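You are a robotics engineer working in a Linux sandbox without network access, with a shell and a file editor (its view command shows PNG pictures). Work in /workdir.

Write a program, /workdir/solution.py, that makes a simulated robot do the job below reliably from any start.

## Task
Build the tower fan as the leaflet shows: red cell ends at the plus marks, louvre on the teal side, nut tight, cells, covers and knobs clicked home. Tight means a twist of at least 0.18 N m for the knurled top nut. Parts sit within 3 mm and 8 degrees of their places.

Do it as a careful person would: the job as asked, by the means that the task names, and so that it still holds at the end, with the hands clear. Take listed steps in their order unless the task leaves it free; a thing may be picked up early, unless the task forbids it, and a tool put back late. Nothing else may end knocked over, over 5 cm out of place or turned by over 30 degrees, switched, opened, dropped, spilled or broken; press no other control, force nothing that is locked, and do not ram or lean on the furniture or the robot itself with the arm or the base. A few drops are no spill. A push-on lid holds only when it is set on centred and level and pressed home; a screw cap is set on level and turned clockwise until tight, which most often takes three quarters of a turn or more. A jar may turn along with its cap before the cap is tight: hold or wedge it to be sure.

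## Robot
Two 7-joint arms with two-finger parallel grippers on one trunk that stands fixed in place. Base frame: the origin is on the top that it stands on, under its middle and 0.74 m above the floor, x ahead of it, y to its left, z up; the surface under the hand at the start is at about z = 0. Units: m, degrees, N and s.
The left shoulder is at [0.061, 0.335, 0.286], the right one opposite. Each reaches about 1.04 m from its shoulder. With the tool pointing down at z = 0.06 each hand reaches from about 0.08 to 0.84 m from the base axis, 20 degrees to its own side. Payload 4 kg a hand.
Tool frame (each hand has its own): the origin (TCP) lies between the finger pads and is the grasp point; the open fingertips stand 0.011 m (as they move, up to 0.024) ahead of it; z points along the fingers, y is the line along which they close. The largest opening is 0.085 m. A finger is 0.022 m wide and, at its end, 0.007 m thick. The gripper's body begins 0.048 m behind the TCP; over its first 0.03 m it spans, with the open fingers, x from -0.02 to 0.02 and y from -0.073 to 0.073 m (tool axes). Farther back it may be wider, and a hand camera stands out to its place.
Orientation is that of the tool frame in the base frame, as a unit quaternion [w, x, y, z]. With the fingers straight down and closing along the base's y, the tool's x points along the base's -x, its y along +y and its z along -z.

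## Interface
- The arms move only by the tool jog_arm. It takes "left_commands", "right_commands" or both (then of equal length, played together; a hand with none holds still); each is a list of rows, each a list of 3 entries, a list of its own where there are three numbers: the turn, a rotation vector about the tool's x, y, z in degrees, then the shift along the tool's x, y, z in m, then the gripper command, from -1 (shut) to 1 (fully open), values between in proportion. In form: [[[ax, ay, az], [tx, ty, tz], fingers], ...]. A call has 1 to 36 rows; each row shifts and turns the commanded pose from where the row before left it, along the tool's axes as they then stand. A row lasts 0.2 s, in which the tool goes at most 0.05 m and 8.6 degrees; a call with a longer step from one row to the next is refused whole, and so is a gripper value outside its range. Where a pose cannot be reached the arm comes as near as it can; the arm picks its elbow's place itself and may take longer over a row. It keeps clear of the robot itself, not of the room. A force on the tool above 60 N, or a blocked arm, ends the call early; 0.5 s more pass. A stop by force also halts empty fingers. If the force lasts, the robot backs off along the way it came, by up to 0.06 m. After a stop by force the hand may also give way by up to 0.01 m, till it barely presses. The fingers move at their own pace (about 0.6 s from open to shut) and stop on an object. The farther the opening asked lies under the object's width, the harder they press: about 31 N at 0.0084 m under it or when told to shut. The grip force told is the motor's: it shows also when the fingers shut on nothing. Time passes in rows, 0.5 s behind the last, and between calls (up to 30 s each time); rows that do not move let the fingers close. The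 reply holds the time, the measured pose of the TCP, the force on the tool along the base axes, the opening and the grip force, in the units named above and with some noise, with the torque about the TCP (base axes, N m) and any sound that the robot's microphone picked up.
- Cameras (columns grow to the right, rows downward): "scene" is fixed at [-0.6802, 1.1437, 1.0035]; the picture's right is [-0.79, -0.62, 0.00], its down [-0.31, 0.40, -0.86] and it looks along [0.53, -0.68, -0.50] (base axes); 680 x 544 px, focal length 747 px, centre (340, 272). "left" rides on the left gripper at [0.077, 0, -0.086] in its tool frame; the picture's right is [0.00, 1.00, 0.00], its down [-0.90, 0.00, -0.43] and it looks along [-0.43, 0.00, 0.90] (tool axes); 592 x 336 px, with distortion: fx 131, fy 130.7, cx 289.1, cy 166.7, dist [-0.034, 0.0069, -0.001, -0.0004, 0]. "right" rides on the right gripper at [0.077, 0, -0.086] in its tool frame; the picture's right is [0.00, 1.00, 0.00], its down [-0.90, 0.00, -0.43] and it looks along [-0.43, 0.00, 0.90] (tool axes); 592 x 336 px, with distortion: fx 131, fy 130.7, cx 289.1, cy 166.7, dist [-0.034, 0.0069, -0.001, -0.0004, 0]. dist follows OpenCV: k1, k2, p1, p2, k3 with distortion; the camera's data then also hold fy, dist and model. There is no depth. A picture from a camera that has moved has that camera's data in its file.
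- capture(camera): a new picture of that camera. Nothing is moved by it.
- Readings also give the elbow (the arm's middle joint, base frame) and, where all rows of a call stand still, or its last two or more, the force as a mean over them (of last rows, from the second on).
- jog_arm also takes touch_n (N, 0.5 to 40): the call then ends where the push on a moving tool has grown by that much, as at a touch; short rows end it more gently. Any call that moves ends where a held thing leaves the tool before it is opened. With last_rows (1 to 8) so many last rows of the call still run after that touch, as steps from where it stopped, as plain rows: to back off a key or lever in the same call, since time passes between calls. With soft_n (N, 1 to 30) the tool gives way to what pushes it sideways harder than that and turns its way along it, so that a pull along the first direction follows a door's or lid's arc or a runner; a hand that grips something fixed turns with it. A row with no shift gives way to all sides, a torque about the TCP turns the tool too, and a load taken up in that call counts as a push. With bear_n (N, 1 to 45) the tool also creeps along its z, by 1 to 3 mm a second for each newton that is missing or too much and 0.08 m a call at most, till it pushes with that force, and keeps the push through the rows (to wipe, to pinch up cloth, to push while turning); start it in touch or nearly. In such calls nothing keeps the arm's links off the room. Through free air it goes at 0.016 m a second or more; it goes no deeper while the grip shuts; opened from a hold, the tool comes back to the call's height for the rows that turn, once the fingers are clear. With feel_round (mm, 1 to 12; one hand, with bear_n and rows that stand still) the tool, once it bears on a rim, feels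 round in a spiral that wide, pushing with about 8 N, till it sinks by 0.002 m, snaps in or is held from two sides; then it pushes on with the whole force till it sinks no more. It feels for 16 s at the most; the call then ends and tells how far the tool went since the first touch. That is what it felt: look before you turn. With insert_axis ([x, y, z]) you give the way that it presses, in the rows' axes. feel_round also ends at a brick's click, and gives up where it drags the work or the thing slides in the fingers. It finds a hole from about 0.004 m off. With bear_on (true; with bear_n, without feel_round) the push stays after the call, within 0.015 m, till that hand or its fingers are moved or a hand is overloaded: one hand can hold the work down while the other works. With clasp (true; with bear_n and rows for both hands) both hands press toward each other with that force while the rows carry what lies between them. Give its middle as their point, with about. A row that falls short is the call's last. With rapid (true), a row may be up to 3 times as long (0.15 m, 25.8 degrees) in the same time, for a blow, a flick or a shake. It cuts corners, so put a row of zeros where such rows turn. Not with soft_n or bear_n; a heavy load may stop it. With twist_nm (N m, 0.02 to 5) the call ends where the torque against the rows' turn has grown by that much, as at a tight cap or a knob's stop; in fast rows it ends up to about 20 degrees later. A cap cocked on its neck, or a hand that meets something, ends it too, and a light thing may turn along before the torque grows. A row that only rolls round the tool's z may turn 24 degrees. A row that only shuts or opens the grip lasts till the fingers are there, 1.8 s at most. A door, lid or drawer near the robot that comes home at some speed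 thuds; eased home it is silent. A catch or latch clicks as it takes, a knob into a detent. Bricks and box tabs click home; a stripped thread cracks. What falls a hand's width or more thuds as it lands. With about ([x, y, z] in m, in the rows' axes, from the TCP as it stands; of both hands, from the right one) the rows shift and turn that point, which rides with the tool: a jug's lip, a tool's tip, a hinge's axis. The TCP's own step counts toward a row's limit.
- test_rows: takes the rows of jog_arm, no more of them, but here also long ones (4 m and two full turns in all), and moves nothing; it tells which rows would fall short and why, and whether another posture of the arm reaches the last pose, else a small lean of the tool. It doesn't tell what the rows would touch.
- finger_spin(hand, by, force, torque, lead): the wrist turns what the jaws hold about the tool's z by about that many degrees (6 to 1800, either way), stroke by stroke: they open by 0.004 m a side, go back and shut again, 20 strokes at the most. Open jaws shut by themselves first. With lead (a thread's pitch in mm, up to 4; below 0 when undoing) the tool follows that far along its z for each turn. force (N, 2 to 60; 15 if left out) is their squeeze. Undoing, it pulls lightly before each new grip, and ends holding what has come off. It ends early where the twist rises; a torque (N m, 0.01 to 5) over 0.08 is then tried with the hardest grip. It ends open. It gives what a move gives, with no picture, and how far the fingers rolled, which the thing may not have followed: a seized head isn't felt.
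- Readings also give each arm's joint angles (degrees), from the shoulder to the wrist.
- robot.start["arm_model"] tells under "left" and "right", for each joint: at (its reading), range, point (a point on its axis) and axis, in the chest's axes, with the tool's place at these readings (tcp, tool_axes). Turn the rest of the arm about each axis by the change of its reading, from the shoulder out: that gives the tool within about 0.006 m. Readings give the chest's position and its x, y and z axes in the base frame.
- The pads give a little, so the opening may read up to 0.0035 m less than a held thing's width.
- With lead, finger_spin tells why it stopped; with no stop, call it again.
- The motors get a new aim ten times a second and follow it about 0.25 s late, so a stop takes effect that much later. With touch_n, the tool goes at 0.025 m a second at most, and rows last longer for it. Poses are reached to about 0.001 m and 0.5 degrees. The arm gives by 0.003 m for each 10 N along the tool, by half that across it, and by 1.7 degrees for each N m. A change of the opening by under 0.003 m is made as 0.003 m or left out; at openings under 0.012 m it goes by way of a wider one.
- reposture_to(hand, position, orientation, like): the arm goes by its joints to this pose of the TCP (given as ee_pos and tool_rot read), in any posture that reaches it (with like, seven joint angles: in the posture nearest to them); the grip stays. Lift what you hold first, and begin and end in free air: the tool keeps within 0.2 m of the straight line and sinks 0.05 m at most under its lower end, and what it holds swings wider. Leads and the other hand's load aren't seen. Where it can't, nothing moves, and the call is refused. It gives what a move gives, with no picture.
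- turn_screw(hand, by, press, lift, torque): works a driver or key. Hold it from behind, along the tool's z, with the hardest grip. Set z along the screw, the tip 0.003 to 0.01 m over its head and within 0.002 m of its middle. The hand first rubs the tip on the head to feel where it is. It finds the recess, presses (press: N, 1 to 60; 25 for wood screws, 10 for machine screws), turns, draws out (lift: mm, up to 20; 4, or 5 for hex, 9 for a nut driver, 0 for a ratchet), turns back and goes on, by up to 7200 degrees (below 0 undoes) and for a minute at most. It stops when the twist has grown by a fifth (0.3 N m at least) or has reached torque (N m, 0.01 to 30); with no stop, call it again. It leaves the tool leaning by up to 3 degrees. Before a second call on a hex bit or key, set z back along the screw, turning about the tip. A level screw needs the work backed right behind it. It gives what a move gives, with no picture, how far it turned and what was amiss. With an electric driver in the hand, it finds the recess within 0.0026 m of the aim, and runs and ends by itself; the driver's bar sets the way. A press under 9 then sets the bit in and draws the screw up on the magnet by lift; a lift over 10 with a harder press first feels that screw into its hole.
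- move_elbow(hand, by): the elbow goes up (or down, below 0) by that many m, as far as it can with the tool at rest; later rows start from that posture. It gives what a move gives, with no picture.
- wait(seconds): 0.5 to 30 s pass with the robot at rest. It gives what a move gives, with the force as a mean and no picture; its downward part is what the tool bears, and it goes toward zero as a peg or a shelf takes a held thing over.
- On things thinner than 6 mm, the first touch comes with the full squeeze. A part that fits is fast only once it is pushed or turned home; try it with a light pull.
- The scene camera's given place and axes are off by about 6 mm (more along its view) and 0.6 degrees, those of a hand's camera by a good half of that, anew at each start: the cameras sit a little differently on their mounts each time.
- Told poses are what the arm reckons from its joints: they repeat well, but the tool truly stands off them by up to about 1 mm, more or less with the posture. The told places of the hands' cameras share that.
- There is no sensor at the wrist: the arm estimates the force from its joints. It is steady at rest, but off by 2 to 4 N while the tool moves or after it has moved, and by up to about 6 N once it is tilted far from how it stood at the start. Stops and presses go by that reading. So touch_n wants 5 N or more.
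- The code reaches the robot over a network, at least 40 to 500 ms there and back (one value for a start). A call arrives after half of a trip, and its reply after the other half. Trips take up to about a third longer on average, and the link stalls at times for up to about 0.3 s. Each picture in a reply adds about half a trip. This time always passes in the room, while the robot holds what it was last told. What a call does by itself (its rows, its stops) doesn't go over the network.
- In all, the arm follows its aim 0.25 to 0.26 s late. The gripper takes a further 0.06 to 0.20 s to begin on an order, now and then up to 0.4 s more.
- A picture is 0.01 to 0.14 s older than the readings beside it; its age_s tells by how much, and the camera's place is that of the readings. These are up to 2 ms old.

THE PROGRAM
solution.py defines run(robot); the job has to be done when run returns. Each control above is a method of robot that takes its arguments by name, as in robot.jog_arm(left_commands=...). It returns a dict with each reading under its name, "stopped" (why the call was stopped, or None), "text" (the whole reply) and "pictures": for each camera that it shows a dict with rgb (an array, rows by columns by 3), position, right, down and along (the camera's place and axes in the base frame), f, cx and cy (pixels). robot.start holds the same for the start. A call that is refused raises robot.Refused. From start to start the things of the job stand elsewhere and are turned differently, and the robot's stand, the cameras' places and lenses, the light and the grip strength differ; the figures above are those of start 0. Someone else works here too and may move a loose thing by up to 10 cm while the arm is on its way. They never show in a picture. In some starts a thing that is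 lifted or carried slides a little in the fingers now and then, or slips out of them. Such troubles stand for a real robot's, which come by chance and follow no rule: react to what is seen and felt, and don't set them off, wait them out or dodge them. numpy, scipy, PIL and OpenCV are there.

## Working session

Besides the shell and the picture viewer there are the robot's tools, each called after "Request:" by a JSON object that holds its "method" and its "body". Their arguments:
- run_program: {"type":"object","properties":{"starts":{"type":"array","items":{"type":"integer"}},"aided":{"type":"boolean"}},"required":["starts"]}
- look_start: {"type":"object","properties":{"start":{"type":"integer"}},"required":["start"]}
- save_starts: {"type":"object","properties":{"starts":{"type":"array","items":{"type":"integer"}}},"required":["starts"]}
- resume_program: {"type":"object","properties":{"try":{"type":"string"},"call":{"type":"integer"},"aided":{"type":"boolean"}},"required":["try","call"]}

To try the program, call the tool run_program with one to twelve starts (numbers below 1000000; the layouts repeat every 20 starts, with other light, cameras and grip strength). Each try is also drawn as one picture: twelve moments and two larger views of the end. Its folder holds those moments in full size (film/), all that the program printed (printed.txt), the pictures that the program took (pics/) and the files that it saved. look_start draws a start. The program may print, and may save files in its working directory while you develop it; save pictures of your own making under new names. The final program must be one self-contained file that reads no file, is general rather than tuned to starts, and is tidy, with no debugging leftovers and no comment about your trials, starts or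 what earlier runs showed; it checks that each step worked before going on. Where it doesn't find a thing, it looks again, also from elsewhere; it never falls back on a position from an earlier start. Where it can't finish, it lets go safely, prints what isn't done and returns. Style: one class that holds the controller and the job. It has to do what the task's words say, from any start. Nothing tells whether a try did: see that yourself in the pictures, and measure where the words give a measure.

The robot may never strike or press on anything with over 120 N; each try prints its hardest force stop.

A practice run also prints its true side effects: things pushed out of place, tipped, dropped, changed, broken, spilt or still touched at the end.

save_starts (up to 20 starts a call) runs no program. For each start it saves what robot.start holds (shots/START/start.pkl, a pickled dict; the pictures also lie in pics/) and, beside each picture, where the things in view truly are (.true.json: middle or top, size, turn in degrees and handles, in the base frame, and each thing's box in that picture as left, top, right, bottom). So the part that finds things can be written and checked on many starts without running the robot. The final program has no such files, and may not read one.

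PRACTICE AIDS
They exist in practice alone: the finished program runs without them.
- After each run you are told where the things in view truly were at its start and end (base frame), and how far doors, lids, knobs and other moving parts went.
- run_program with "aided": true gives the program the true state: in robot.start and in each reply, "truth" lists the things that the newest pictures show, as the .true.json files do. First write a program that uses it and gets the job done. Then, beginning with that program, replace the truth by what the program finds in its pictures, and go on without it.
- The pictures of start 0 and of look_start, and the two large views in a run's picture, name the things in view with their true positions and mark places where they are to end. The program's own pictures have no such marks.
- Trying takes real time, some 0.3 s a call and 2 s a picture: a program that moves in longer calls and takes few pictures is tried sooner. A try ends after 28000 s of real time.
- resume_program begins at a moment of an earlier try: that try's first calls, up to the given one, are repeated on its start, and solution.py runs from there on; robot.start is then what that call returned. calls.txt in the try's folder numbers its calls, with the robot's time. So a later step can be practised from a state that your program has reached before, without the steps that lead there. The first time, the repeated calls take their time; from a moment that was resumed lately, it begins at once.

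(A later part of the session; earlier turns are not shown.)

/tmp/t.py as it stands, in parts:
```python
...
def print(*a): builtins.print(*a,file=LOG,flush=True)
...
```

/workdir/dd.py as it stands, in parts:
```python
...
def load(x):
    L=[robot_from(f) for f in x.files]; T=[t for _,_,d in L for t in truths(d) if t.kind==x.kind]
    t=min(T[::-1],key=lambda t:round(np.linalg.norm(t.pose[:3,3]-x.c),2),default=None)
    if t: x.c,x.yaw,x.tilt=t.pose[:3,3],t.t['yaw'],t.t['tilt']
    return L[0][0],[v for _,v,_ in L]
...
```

View /workdir/v/a.png

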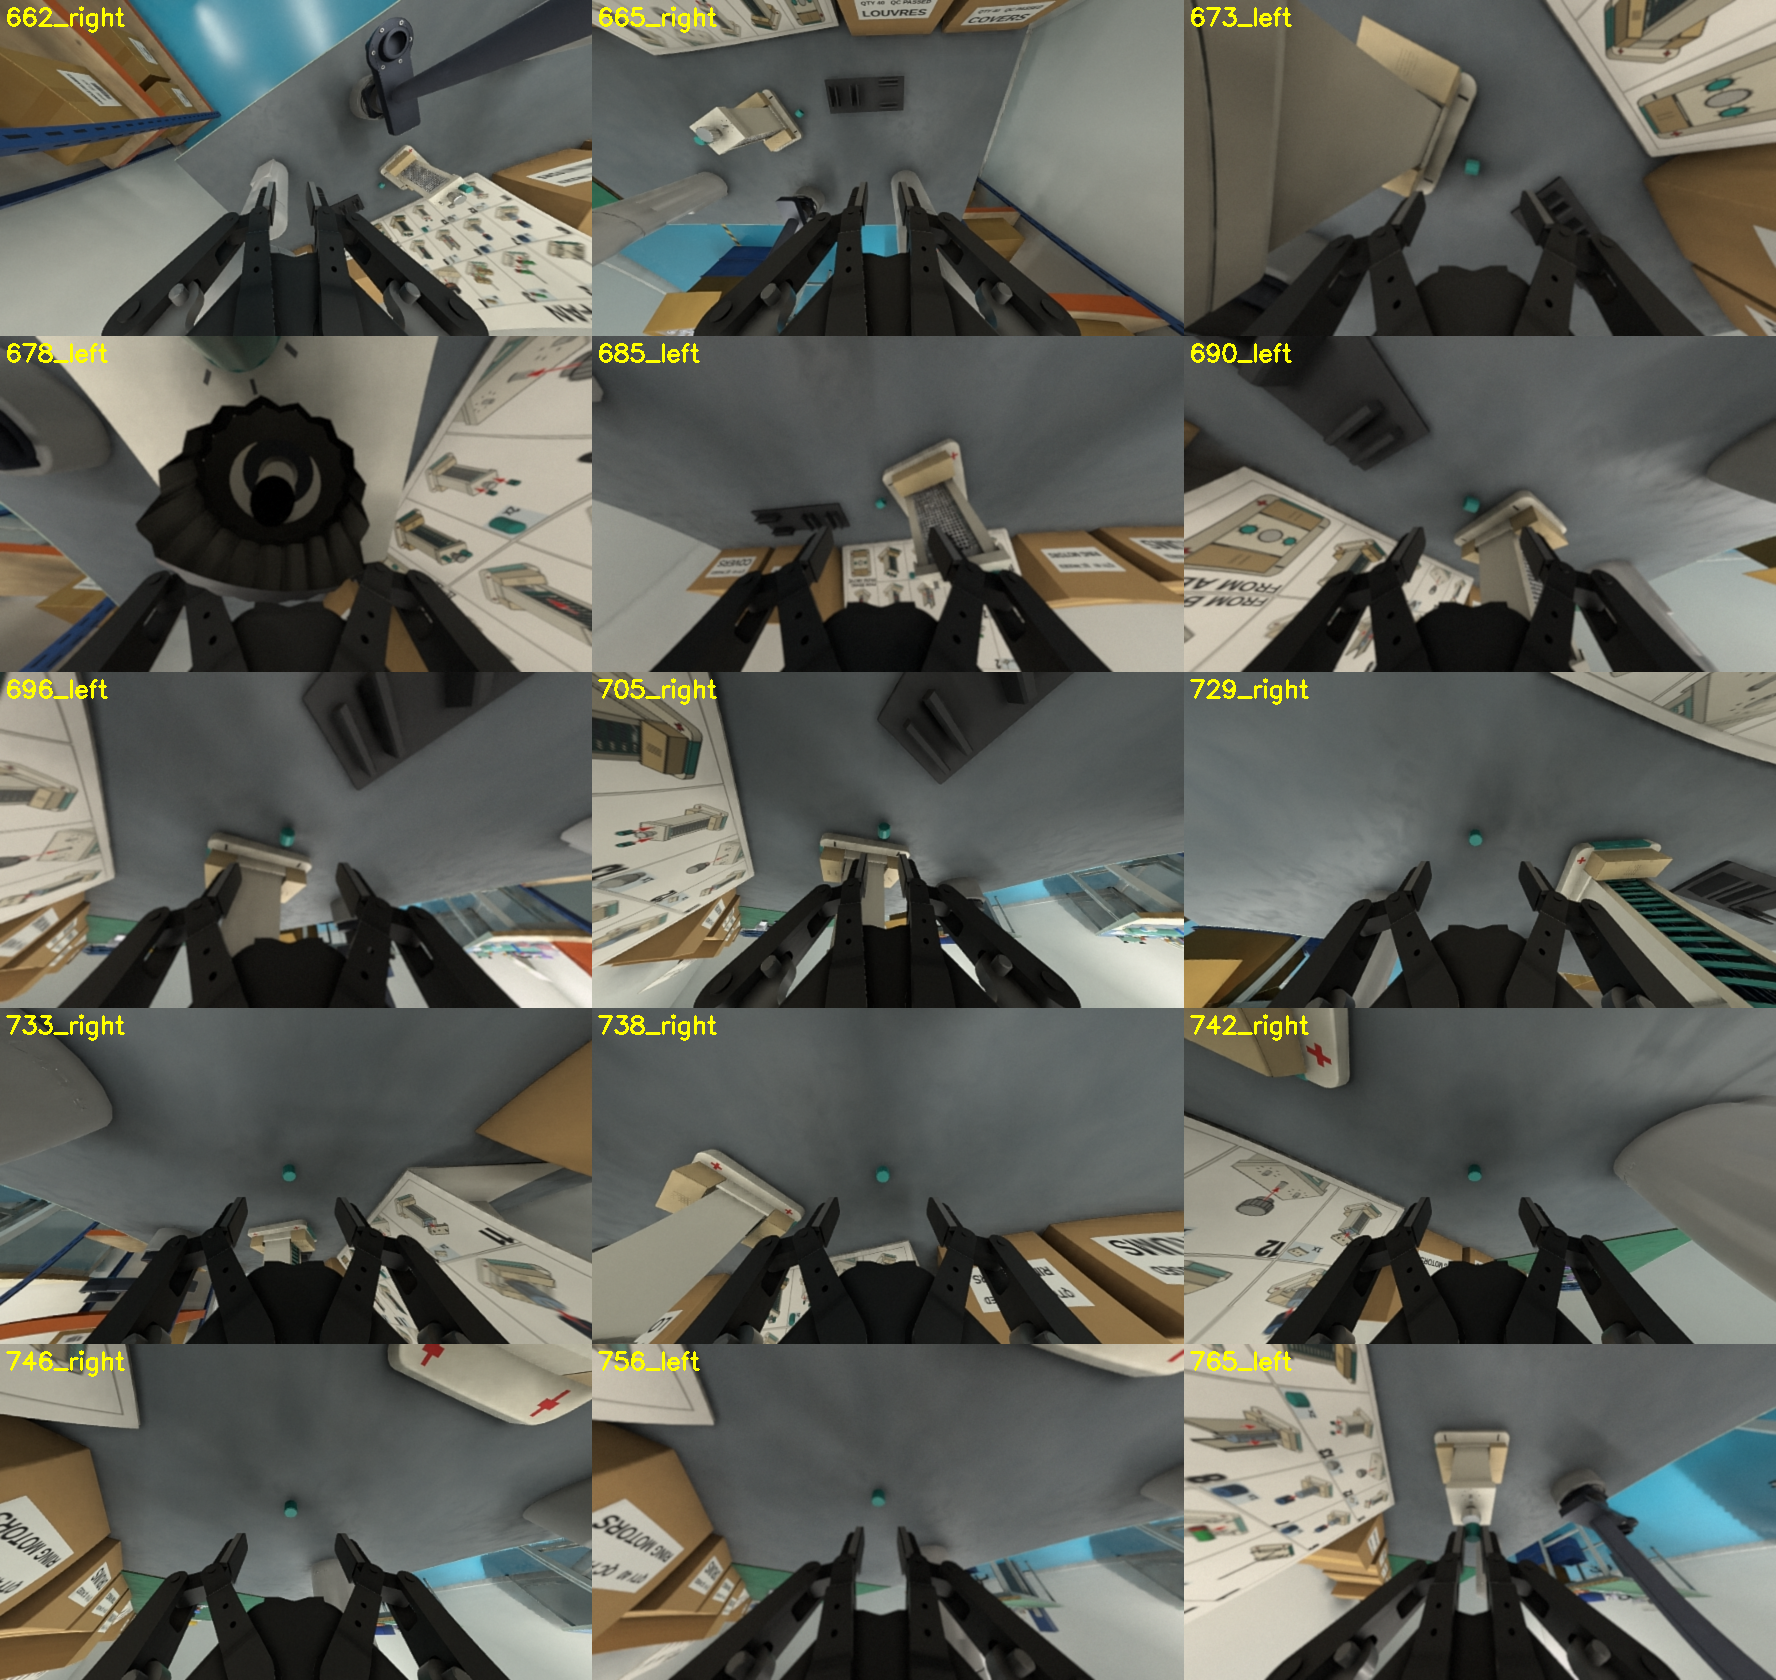

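View /workdir/v/b.png

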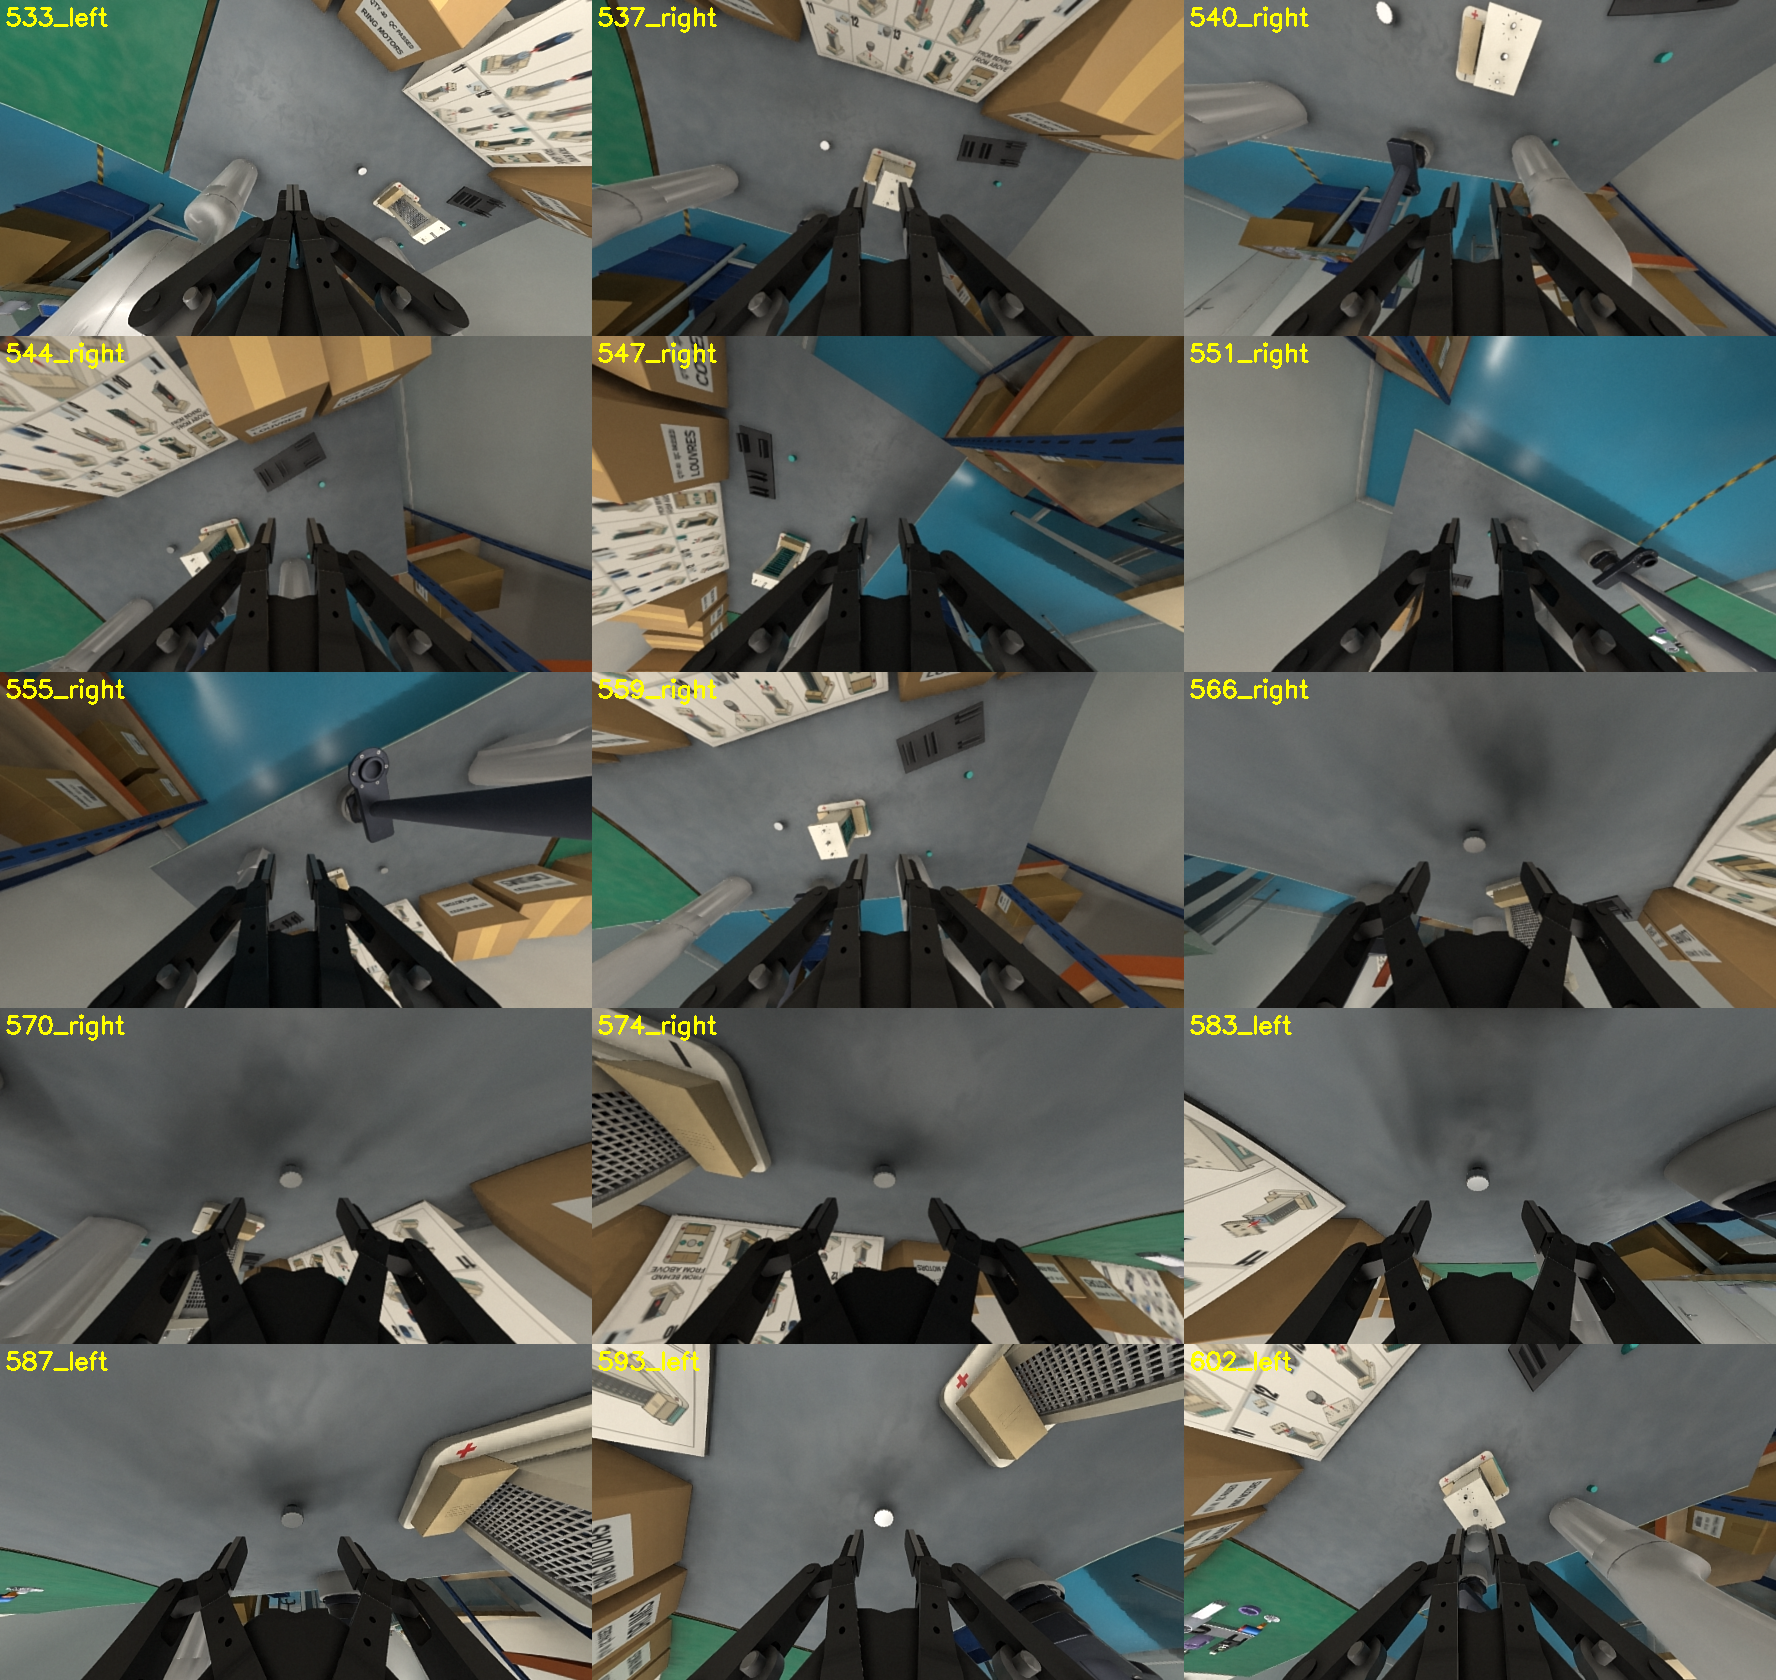

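```bash
cd /workdir && python - <<'E'
import json,numpy as np
for n in ['673_left','678_left','685_left']:
    j=json.load(open(f'runs/046_start232/pics/{n}.json')); print(n,np.round(j['position'],4),np.round(j['along'],2),np.round(j['right'],2))
E
grep -n "CAMERA\|def clearance\|def hand_\|HAND_\|def is_clear\|def clear\|def viewpoint\|def look_\|def inspect\|def close_" solution.py | head -50; sed -n 600,660p runs/046_start232/calls.txt | tr '\n' ';'
```

```text
673_left [ 0.3024 -0.0117  0.155 ] [-0.16 -0.2  -0.97] [ 0.77 -0.64  0.  ]
678_left [0.2554 0.0516 0.174 ] [ 0.11 -0.49 -0.86] [ 0.98  0.22 -0.  ]
685_left [ 0.1068 -0.0249  0.1801] [ 0.71 -0.07 -0.71] [ 0.09  1.   -0.  ]
234:def clearance(solids, centres, radii, cap=0.03):
272:def hand_beads(opening):
662:CAMERA = frame((0.077, 0, -0.086), spin(EY, -25.48) @ spin(EZ, 90))
669:    return frame(place - reach * camera[:, 2], camera) @ inverse(CAMERA)
940:    beads = np.column_stack([apply(told @ inverse(CAMERA), beads[:, :3]), beads[:, 3] + 1.5 * MM])
1505:        self.aim[hand] = view.told @ inverse(CAMERA)
1631:    def look_again(self):
1671:    def inspect(self, name, place):
1689:    def close_views(self, place, size):
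1713:        tool, view = view.told @ inverse(CAMERA), view._replace(solids=view.solids[len(kind.solids):])
600 1498.8 s jog_arm;601 1501.4 s reposture_to;602 1504.9 s reposture_to;603 1505.9 s jog_arm;604 1506.2 s capture;605 1511.5 s reposture_to;606 1519.2 s reposture_to;607 1520.2 s jog_arm;608 1520.5 s capture;609 1526.4 s reposture_to;610 1527.4 s jog_arm;611 1527.7 s capture;612 1537.0 s jog_arm;613 1538.8 s jog_arm;614 1542.4 s reposture_to;615 1544.2 s jog_arm;616 1549.1 s jog_arm;617 1551.5 s jog_arm;618 1552.5 s jog_arm;619 1552.8 s capture;620 1554.6 s jog_arm;621 1556.3 s jog_arm;622 1558.2 s jog_arm;623 1559.2 s jog_arm;624 1559.5 s capture;625 1561.4 s jog_arm;626 1566.2 s jog_arm;627 1568.6 s reposture_to;628 1574.1 s jog_arm;629 1576.2 s reposture_to;630 1577.2 s jog_arm;631 1577.5 s capture;632 1579.3 s jog_arm;633 1580.8 s jog_arm;634 1583.8 s jog_arm;635 1584.8 s jog_arm;636 1585.2 s capture;637 1587.0 s jog_arm;638 1590.0 s jog_arm;639 1591.8 s reposture_to;640 1592.8 s jog_arm;641 1593.2 s capture;642 1597.4 s jog_arm;643 1598.6 s jog_arm;644 1632.9 s jog_arm;645 1634.1 s jog_arm;646 1636.8 s jog_arm;647 1638.8 s jog_arm;648 1641.0 s reposture_to;649 1642.8 s jog_arm;650 1643.1 s capture;651 1644.8 s jog_arm;652 1647.6 s jog_arm;653 1649.3 s jog_arm;654 1650.9 s jog_arm;655 1652.6 s jog_arm;656 1655.6 s jog_arm;657 1657.8 s reposture_to;658 1661.8 s reposture_to;659 1663.2 s jog_arm;660 1665.0 s jog_arm;
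```

```bash
cd /workdir && sed -n 1,260p solution.py
```

```text
"""Builds the tower fan.

The hand cameras find each thing by its colours and fit its known shape to the pictures' edges. Every part is then
taken up, lined up over the base by sight, lowered by feel and pressed or screwed home, in the leaflet's order.
After a setback the table is looked at afresh and the step is tried again.
"""
import itertools
import re
from collections import Counter, namedtuple
from contextlib import suppress
from types import SimpleNamespace

import cv2
import numpy as np
from scipy.ndimage import gaussian_filter, gaussian_filter1d, map_coordinates, maximum_filter
from scipy.sparse.csgraph import dijkstra
from scipy.spatial.transform import Rotation

MM = 0.001
HANDS = ("left", "right")
EX, EY, EZ = np.eye(3)


# ---------------------------------------------------------------- poses

def spin(axis, degrees):
    """Rotation matrix about an axis."""
    return Rotation.from_rotvec(np.radians(degrees) * np.asarray(axis, float)).as_matrix()


def frame(position=(0, 0, 0), rotation=None):
    """4 x 4 pose."""
    pose = np.eye(4)
    pose[:3, 3] = position
    if rotation is not None:
        pose[:3, :3] = rotation
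    return pose


def standing(x, y, z=0.0, yaw=0.0):
    """Pose of an upright thing."""
    return frame((x, y, z), spin(EZ, yaw))


def inverse(pose):
    return frame(-pose[:3, :3].T @ pose[:3, 3], pose[:3, :3].T)


def apply(pose, points):
    return np.asarray(points, float) @ pose[:3, :3].T + pose[:3, 3]


def shifted(pose, offset):
    """The pose moved along the base frame's axes."""
    return frame(pose[:3, 3] + offset, pose[:3, :3])


def raised(pose, height):
    return shifted(pose, EZ * height)


def twisted(pose, twist):
    """The pose after a small shift and turn (6 numbers, m and rad) in its own axes."""
    return pose @ frame(twist[:3], Rotation.from_rotvec(twist[3:]).as_matrix())


def rotation_vector(rotation):
    return Rotation.from_matrix(rotation).as_rotvec()


def gap(a, b):
    """Distance (m) and angle (degrees) between two poses."""
    return (float(np.linalg.norm(a[:3, 3] - b[:3, 3])),
            float(np.degrees(np.linalg.norm(rotation_vector(a[:3, :3].T @ b[:3, :3])))))


def blend(a, b, share):
    turn = Rotation.from_rotvec(share * rotation_vector(a[:3, :3].T @ b[:3, :3])).as_matrix()
    return frame(a[:3, 3] + share * (b[:3, 3] - a[:3, 3]), a[:3, :3] @ turn)


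def yaw_of(pose):
    return float(np.degrees(np.arctan2(pose[1, 0], pose[0, 0])))


def tilt_of(pose):
    return float(np.degrees(np.arccos(np.clip(pose[2, 2], -1, 1))))


def pointing_down(yaw, pitch=0.0, roll=0.0):
    """Tool rotation with the camera's side toward `yaw`; a positive pitch lifts the camera's side."""
    return spin(EZ, yaw) @ np.diag([1.0, -1.0, -1.0]) @ spin(EX, roll) @ spin(EY, pitch)


def unit(vector):
    return vector / (np.linalg.norm(vector, axis=-1, keepdims=True) + 1e-12)


# ---------------------------------------------------------------- arm kinematics

Arm = namedtuple("Arm", "points axes tool_axes low high shunned")


def turns(axes, angles):
    """Rotation matrices for a batch of angles (rad) about one axis, or about one axis each."""
    return Rotation.from_rotvec(np.asarray(axes) * angles[:, None]).as_matrix()


def arm_from_model(model, chest):
    """The told arm, turned back to where all joints read zero."""
    points = np.array(model["point"] + [model["tcp"]], float) + chest
    axes = unit(np.array(model["axis"], float))
    tool = np.array(model["tool_axes"], float).T
    for j, angle in enumerate(model["at"]):
        back = spin(axes[j], -angle)
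        points[j + 1:] = (points[j + 1:] - points[j]) @ back.T + points[j]
        axes[j + 1:] = axes[j + 1:] @ back.T
        tool = back @ tool
    limits = np.radians(model["range"])
    return Arm(points, axes, Rotation.from_matrix(tool).as_matrix(), limits[:, 0], limits[:, 1], [])


def forward(arm, joints):
    """Joint points (the TCP last), joint axes and tool rotation for a batch of postures."""
    count = len(joints)
    points, axes = np.empty((count, 8, 3)), np.empty((count, 7, 3))
    rotation = np.tile(np.eye(3), (count, 1, 1))
    points[:, 0] = arm.points[0]
    for j in range(7):
        axes[:, j] = rotation @ arm.axes[j]
        rotation = rotation @ turns(arm.axes[j], joints[:, j])
        points[:, j + 1] = points[:, j] + rotation @ (arm.points[j + 1] - arm.points[j])
    return points, axes, rotation @ arm.tool_axes


def tool_pose(arm, joints):
    points, _, rotation = forward(arm, joints[None])
    return frame(points[0, 7], rotation[0])


def follow(arm, joints, poses, rounds=5):
    """Postures next to `joints` that reach `poses`, and which of them truly do."""
    joints = joints.copy()
    for _ in range(rounds + 1):
        points, axes, rotation = forward(arm, joints)
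        error = np.hstack([poses[:, :3, 3] - points[:, 7],
                           0.3 * rotation_vector(poses[:, :3, :3] @ rotation.transpose(0, 2, 1))])
        jacobian = np.concatenate([np.cross(axes, points[:, 7:] - points[:, :7]), 0.3 * axes], 2)
        normal = jacobian.transpose(0, 2, 1) @ jacobian + 1e-5 * np.eye(6)
        step = (jacobian @ np.linalg.solve(normal, error[..., None]))[..., 0]
        joints += step * np.minimum(1, 0.4 / (np.abs(step).max(1, keepdims=True) + 1e-9))
    return joints, np.linalg.norm(error, axis=1) < 0.5 * MM


def postures(arm, poses, swivels):
    """Postures for each pose, by elbow swivel and wrist side: the poses' indices and the joints."""
    index, swivel, flip = (a.ravel() for a in np.meshgrid(
        np.arange(len(poses)), np.radians(swivels), (1, -1), indexing="ij"))
    goal = poses[index]
    upper, fore, hand = np.diff(arm.points[[1, 3, 5, 7], 2])
    reach = goal[:, :3, 3] - hand * goal[:, :3, 2] - (*arm.points[0, :2], arm.points[1, 2])
    length = np.linalg.norm(reach, axis=1).clip(0.2, upper + fore - 1e-4)[:, None]
    toward = unit(reach)
    up = unit(EZ - toward * toward[:, 2:])
    along = (upper ** 2 - fore ** 2 + length ** 2) / (2 * length)
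    elbow = toward * along + np.sqrt(upper ** 2 - along ** 2) * (
        np.cos(swivel)[:, None] * up + np.sin(swivel)[:, None] * np.cross(toward, up))
    q = np.zeros((len(goal), 7))
    ahead = np.where((elbow[:, :2] * toward[:, :2]).sum(1) < -0.02, -1, 1)
    q[:, 0] = np.arctan2(ahead * elbow[:, 1], ahead * elbow[:, 0])
    q[:, 1] = ahead * np.arccos(unit(elbow)[:, 2])
    rotation = turns(EZ, q[:, 0]) @ turns(EY, q[:, 1])
    lower = (unit(toward * length - elbow)[:, None] @ rotation)[:, 0]
    q[:, 2], q[:, 3] = np.arctan2(lower[:, 1], lower[:, 0]), np.arccos(lower[:, 2].clip(-1, 1))
    rotation = rotation @ turns(EZ, q[:, 2]) @ turns(EY, q[:, 3])
    wrist = rotation.transpose(0, 2, 1) @ goal[:, :3, :3] @ arm.tool_axes.T
    q[:, 4] = np.arctan2(flip * wrist[:, 1, 2], flip * wrist[:, 0, 2])
    q[:, 5] = flip * np.arccos(wrist[:, 2, 2].clip(-1, 1))
    q[:, 6] = np.arctan2(flip * wrist[:, 2, 1], -flip * wrist[:, 2, 0])
    q[:, ::2] *= np.sign(arm.axes[::2, 2])
    near = (limit_margin(arm, q) > -0.05) & (np.linalg.norm(reach, axis=1) < upper + fore)
    if not near.any():
        return index[near], q[near]
    q, reached = follow(arm, q[near], goal[near], 4)
    return index[near][reached], q[reached]


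def limit_margin(arm, joints):
    return np.minimum(joints - arm.low, arm.high - joints).min(-1)


# ---------------------------------------------------------------- solids

Solid = namedtuple("Solid", "pose half radius")


def block(x, y, z, radius=0.0):
    """A box between the given limits (mm), its upright edges rounded by `radius`."""
    limits = np.sort([x, y, z], axis=1) * MM
    return Solid(frame(limits.mean(1)), np.diff(limits, axis=1)[:, 0] / 2, radius * MM)


def slab(length, width, z, radius=0.0, x=0.0, y=0.0):
    return block((x - length / 2, x + length / 2), (y - width / 2, y + width / 2), z, radius)


def peg(diameter, z, x=0.0, y=0.0):
    return slab(diameter, diameter, z, diameter / 2, x, y)


def tube(a, b, radius):
    """A cylinder from one point to another (m)."""
    a, b = np.asarray(a, float), np.asarray(b, float)
    rotation = Rotation.align_vectors([unit(b - a)], [EZ])[0].as_matrix()
    return Solid(frame((a + b) / 2, rotation), np.array([radius, radius, np.linalg.norm(b - a) / 2]), radius)


def is_round(solid):
    return solid.radius >= solid.half[0] - 1e-9


def posed(pose, solids):
    return [solid._replace(pose=pose @ solid.pose) for solid in solids]


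def distance(solid, points):
    """Signed distance of points from a solid."""
    local = np.abs((points - solid.pose[:3, 3]) @ solid.pose[:3, :3]) - solid.half
    x, y, z = local[..., 0] + solid.radius, local[..., 1] + solid.radius, local[..., 2]
    flat = np.hypot(x.clip(0), y.clip(0)) + np.maximum(x, y).clip(None, 0) - solid.radius
    return np.hypot(flat.clip(0), z.clip(0)) + np.maximum(flat, z).clip(None, 0)


def clearance(solids, centres, radii, cap=0.03):
    """For each set of spheres (sets x spheres x 3), how far it keeps from the solids, up to `cap`."""
    result = np.full(len(centres), cap)
    if not len(centres):
        return result
    low, high = (centres - radii[:, None]).min(1), (centres + radii[:, None]).max(1)
    for solid in solids:
        middle, extent = solid.pose[:3, 3], np.abs(solid.pose[:3, :3]) @ solid.half + cap
        near = np.flatnonzero(((low < middle + extent) & (high > middle - extent)).all(1) & (result > 0))
        if len(near):
            result[near] = np.minimum(result[near], (distance(solid, centres[near]) - radii).min(1))
    return result


def beads_in(solids):
    """Spheres (x, y, z, radius) that roughly fill the solids."""
    beads = []
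    for solid in solids:
        radius = max(solid.half.min(), 5 * MM)
        spans = [np.linspace(-h, h, int(np.ceil(1.4 * h / radius)) + 1) for h in (solid.half - 0.7 * radius).clip(0)]
        beads += [(*apply(solid.pose, point), radius) for point in itertools.product(*spans)]
    return np.array(beads)


# ---------------------------------------------------------------- the robot's body

WIDEST = 85 * MM
```

```bash
cd /workdir && sed -n 258,345p solution.py; sed -n 1625,1712p solution.py
```

```text
# ---------------------------------------------------------------- the robot's body

WIDEST = 85 * MM
MAST = [peg(112, (0, 100)), block((-115, 86), (-36, 36), (90, 135)), tube((0, 0, 0.12), (-0.15, 0, 0.75), 0.025),
        block((-300, 0), (-130, 130), (700, 950))]
TABLE = block((-2000, 2000), (-2000, 2000), (-200, 0))
UNSEEN_ROOM = [TABLE, block((380, 900), (-900, 900), (0, 185)), block((530, 900), (-900, 900), (0, 275))]


def fingertip(opening):
    """How far the fingertips stand ahead of the TCP."""
    return np.sqrt(0.0575 ** 2 - (opening / 2 - 0.0057) ** 2) - 0.033


def hand_beads(opening):
    """Spheres (x, y, z, radius in the tool's frame) that fill a hand, its camera and its wrist."""
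    half, tip = opening / 2 / MM, fingertip(opening) / MM
    finger = [(x, half + 3.5, tip - 3.5, 3.5) for x in (-8, -2.7, 2.7, 8)]
    finger += [(x, half + 6.5, tip - back, 6.5) for x in (-5, 5) for back in (12, 22, 32)]
    joint, corner = (half + 8, tip - 45), (half + 26, tip - 52)
    finger += [(x, y, z, 8) for x in (-12, 0, 12) for y, z in np.linspace(joint, (13, -70), 3)]
    finger += [(x, y, z, 10) for x in (-5, 5) for y, z in np.linspace(corner, (55 + half / 5, -82), 3)]
    finger += [(x, y, -58, 10) for x in (-10, 0, 10) for y in (5, 15)]
    finger += [(0, 20, -86, 21), (0, 42, -90, 15), (-38, 14, -97, 20), (-38, 14, -112, 20),
               (84, 10, -95, 18), (84, 10, -108, 18), (60, 25, -170, 28)]
    middle = [(0, 0, -back, radius) for back, radius in ((112, 41), (145, 44), (185, 46), (225, 46), (265, 46))]
    middle += [(56, 0, -124, 16), (76, 0, -124, 16), (62, 0, -170, 28)]
    return np.array(finger + [(x, -y, z, r) for x, y, z, r in finger] + middle) * MM


def placed_beads(poses, beads):
    return beads[:, :3] @ poses[:, :3, :3].transpose(0, 2, 1) + poses[:, None, :3, 3]


def tool_poses(points, rotation):
    poses = np.tile(np.eye(4), (len(points), 1, 1))
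    poses[:, :3, :3], poses[:, :3, 3] = rotation, points[:, 7]
    return poses


def column(arm):
    return tube(arm.points[0] * (1, 1, 0), arm.points[0] * (1, 1, 0) + 0.3 * EZ, 0.056)


def arm_solids(arm, joints):
    """An arm as an obstacle."""
    points, _, rotation = forward(arm, joints[None])
    ends = [(points[0, a], points[0, b], unit(points[0, b] - points[0, a])) for a, b in ((1, 3), (3, 5), (5, 6))]
    hand = [block((-58, 102), (-50, 50), (-190, -76)), block((-22, 22), (-75, 75), (-95, 25))]
    return ([column(arm)] + [tube(a - 0.05 * way, b + 0.05 * way, 0.056) for a, b, way in ends]
            + posed(frame(points[0, 7], rotation[0]), hand))


def arm_clearance(arm, joints, solids, beads):
    """For each posture, how far the arm and the `beads` that ride on its tool keep from solids and the arm itself."""
    points, _, rotation = forward(arm, joints)
    shoulder, elbow, wrist = points[:, 1:2], points[:, 3:4], points[:, 5:6]
    upper = shoulder + np.linspace(0.42, 1, 5)[:, None] * (elbow - shoulder)
    fore = elbow + np.linspace(0.2, 1, 5)[:, None] * (wrist - elbow)
    hand = placed_beads(tool_poses(points, rotation), beads)
    along = unit(elbow - shoulder)
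    share = ((hand - shoulder) * along).sum(2, keepdims=True).clip(0, 0.42)
    own = (np.linalg.norm(hand - shoulder - share * along, axis=2) - beads[:, 3] - 0.056).min(1)
    links = clearance(solids, np.hstack([upper, fore]), np.full(10, 0.06))
    return np.minimum(np.minimum(own, links), clearance(solids, hand, beads[:, 3]))


# ---------------------------------------------------------------- the fan's parts
# The base's frame has its origin on the table, x toward the plus marks and the teal strip toward -y.
# Any other part's frame has its origin in the part's middle and z up as the part is built in.
# A kind has its shape (solids), the turns that leave it the same, the grips that build it in, the ways it can
# lie (rests), more that it takes up (extras), and coloured spots to know it by.

Grip = namedtuple("Grip", "pose width cost")
Kind = namedtuple("Kind", "colour solids turns grips rests extras spots", defaults=[[], []])
Step = namedtuple("Step", "name kind seat entry slack release push spot")


def grips(width, low, yaws, pitches, cost=0.0, ahead=0):
    """Grips across `width` whose pads reach down to `low`, `ahead` of the part's middle (mm)."""
    result = []
    for yaw, pitch in itertools.product(yaws, pitches):
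        rotation, lean = pointing_down(yaw, pitch), np.sin(np.radians(pitch))
        tip = spin(EZ, yaw) @ np.array([10 * lean + ahead, 0, low + 11 * abs(lean)]) * MM
        pose = frame(tip - rotation[:, 2] * fingertip(width * MM), rotation)
        result.append(Grip(pose, width * MM, cost + (pitch / 60) ** 2))
    return result

            self.note(self.base, pose)
        views = [view._replace(pose=twisted(view.told, self.mounts[view.hand])) for view in views]
        self.find_fixtures(views)
        self.find_parts(views)
        self.find_lost_parts(views)

    def look_again(self):
        """Checks on everything on the table, and looks for what has got lost."""
        views = self.survey()
        self.find_fixtures(views)
        for part in [thing for thing in self.things if thing.kind in SEARCH_ORDER and not thing.host]:
            if part.askew or not self.spot(part, views, 0.02):
                self.forget(part)
        self.find_lost_parts(views)

    def find_lost_parts(self, views):
        """Looks from near by for each missing part, at the likeliest places first."""
        for name in [name for name in SEARCH_ORDER for _ in range(self.missing(name))]:
            best = UNSEEN
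            for place in self.likely_places(name, views):
                seen = self.inspect(name, place)
                if seen.score > DOUBTFUL and np.linalg.norm(seen.pose[:3, 3] - place) > 0.06:
                    seen = self.inspect(name, seen.pose[:3, 3])
                best = max(best, seen, key=score_of)
                if best.score > PLAIN:
                    break
            if best.score > DOUBTFUL:
                self.things.append(Thing(name, best.pose, inspected=True))
                self.seat_if_in_place(self.things[-1])

    def likely_places(self, name, views):
        """Where to look for a missing part: where it seems to lie, where it was last, on the base and in the rack."""
        kind, others = KINDS[name], self.others()
        found = [seen for rest in kind.rests
                 for seen in self.sightings(views, kind, resting(kind, rest), WORKTOP, others)]
        found.sort(key=score_of, reverse=True)
        clues = [self.last_seen[name]] if name in self.last_seen else []
        clues += [thing.pose[:3, 3] for thing in self.things if thing.kind not in SEARCH_ORDER]
        places, height = [], min(step.seat[2, 3] for step in STEPS if step.kind == name and not self.seated(step))
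        for place in ([seen.pose[:3, 3] for seen in found if seen.score > SURE] + clues
                      + [seen.pose[:3, 3] for seen in found]):
            if all(np.linalg.norm((place - other)[:2]) > 0.05 for other in places):
                is_taken = any(distance(solid, place * (1, 1, 0)) < 0.01 for solid in others)
                places.append(np.r_[place[:2], max(height, 0.07) if is_taken else 0.01])
        return places[:6]

    def inspect(self, name, place):
        """The best sighting of a part round a place, in pictures from near by."""
        views = self.close_views(place, 2 * np.linalg.norm(KINDS[name].solids[0].half))
        if len(views) < 2:
            return UNSEEN
        seats = [raised(self.base.pose @ step.seat, height) for step in STEPS
                 if step.kind == name and not self.seated(step) for height in (0, 0.7 * step.slack)]
        return find_stray(views, name, place, seats, self.things, self.room[1:])

    def seat_if_in_place(self, part):
        """Takes note of it if a part has fallen into its place."""
        for step in STEPS:
            if step.kind == part.kind and not self.seated(step):
                for turn in KINDS[part.kind].turns:
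                    off = inverse(self.base.pose @ step.seat) @ part.pose @ turn
                    if (np.abs(off[:3, 3]) < (3 * MM, 3 * MM, step.slack)).all() and gap(off, np.eye(4))[1] < 9:
                        return self.seat(part, step.seat, step)

    def close_views(self, place, size):
        """Slanting pictures from all round a place, where there may be a thing of some size."""
        views, unknown = [], tube(place * (1, 1, 0), place + EZ * size / 2, size / 2)
        self.rise()
        for azimuth in np.arange(0, 360, 72) + self.rng.uniform(0, 72):
            options = list(itertools.product((0.15, 0.19, 0.24, 0.3), (45, 60, 75), (0, 20, -20)))
            paths = [[looking_at(place, reach, azimuth + aside, elevation)] for reach, elevation, aside in options]
            costs = [15 * reach + elevation / 30 + abs(aside) / 40 for reach, elevation, aside in options]
            ways = {hand: best_way(self.arms[hand], paths, hand_beads(WIDEST),
                                   self.obstacles(hand, at_rest=True) + [unknown], self.joints(hand), costs)
                    for hand in HANDS}
            for hand in sorted(filter(ways.get, HANDS), key=lambda side: ways[side].cost)[:1]:
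                with suppress(Refusal):
                    self.make_way_for(hand)
                    self.set_jaws(hand, WIDEST)
                    self.travel(hand, ways[hand].joints, [unknown])
                    self.jog(hand, rest=1)
                    views.append(self.look(hand))
        self.rise()
        return views

    def check_hold(self, view):
        """Sees how the part sits in the fingers; it may have slid. Whether it is about where it was."""
        hold, kind = self.held, KINDS[self.held.part.kind]
```

```bash
cd /workdir && export OMP_NUM_THREADS=1 && cat sq.py; python - <<'E'
import cv2,glob,numpy as np,os
run='046_start232'
fs=sorted(f for f in glob.glob(f'runs/{run}/pics/*.png') if 590<=int(os.path.basename(f).split('_')[0])<=662)
ims=[]
for f in fs:
    im=cv2.imread(f); im=cv2.resize(im,(592,336)); cv2.putText(im,os.path.basename(f)[:-4],(5,25),0,.8,(0,255,255),2); ims.append(im)
while len(ims)%3: ims.append(ims[0]*0)
cv2.imwrite('v/a.png',np.vstack([np.hstack(ims[i:i+3]) for i in range(0,len(ims),3)]))
print(len(fs))
E
```

```text
# sq.py RUN x,y,yaw pics... : pictures with the base's outline at a fixed pose
exec(open('/workdir/off.py').read())
import json
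run=glob.glob('runs/'+sys.argv[1]+'*')[0]; x,y,yaw=eval(sys.argv[2]); base=standing(x,y,0,yaw); A=[]
for n in sys.argv[3:]:
    f=glob.glob(f'{run}/pics/{n}_*.json')[0]
    j=json.load(open(f)); v=SimpleNamespace(pose=frame(j['position'],np.column_stack([j[k] for k in ('right','down','along')])),lens=(j['f'],j['fy'],j['cx'],j['cy'],*j['dist']))
    im=cv2.resize(np.array(Image.open(f[:-4]+'png').convert('RGB')),None,fx=2,fy=2,interpolation=cv2.INTER_CUBIC)
    q=project(v,apply(base,np.array([(54,66,14),(54,-66,14),(-54,-66,14),(-54,66,14)])*MM))*2+.5
    cv2.polylines(im,[q.round().astype(np.int32)],True,(255,0,255),1)
    c=cv2.getRectSubPix(im,(380,380),tuple(map(float,project(v,apply(base,[[0,0,.08]]))[0]*2)))
    cv2.putText(c,n,(5,25),0,.8,(255,255,0),2); A.append(c)
tile(A,4,'v/a.png')
16
```

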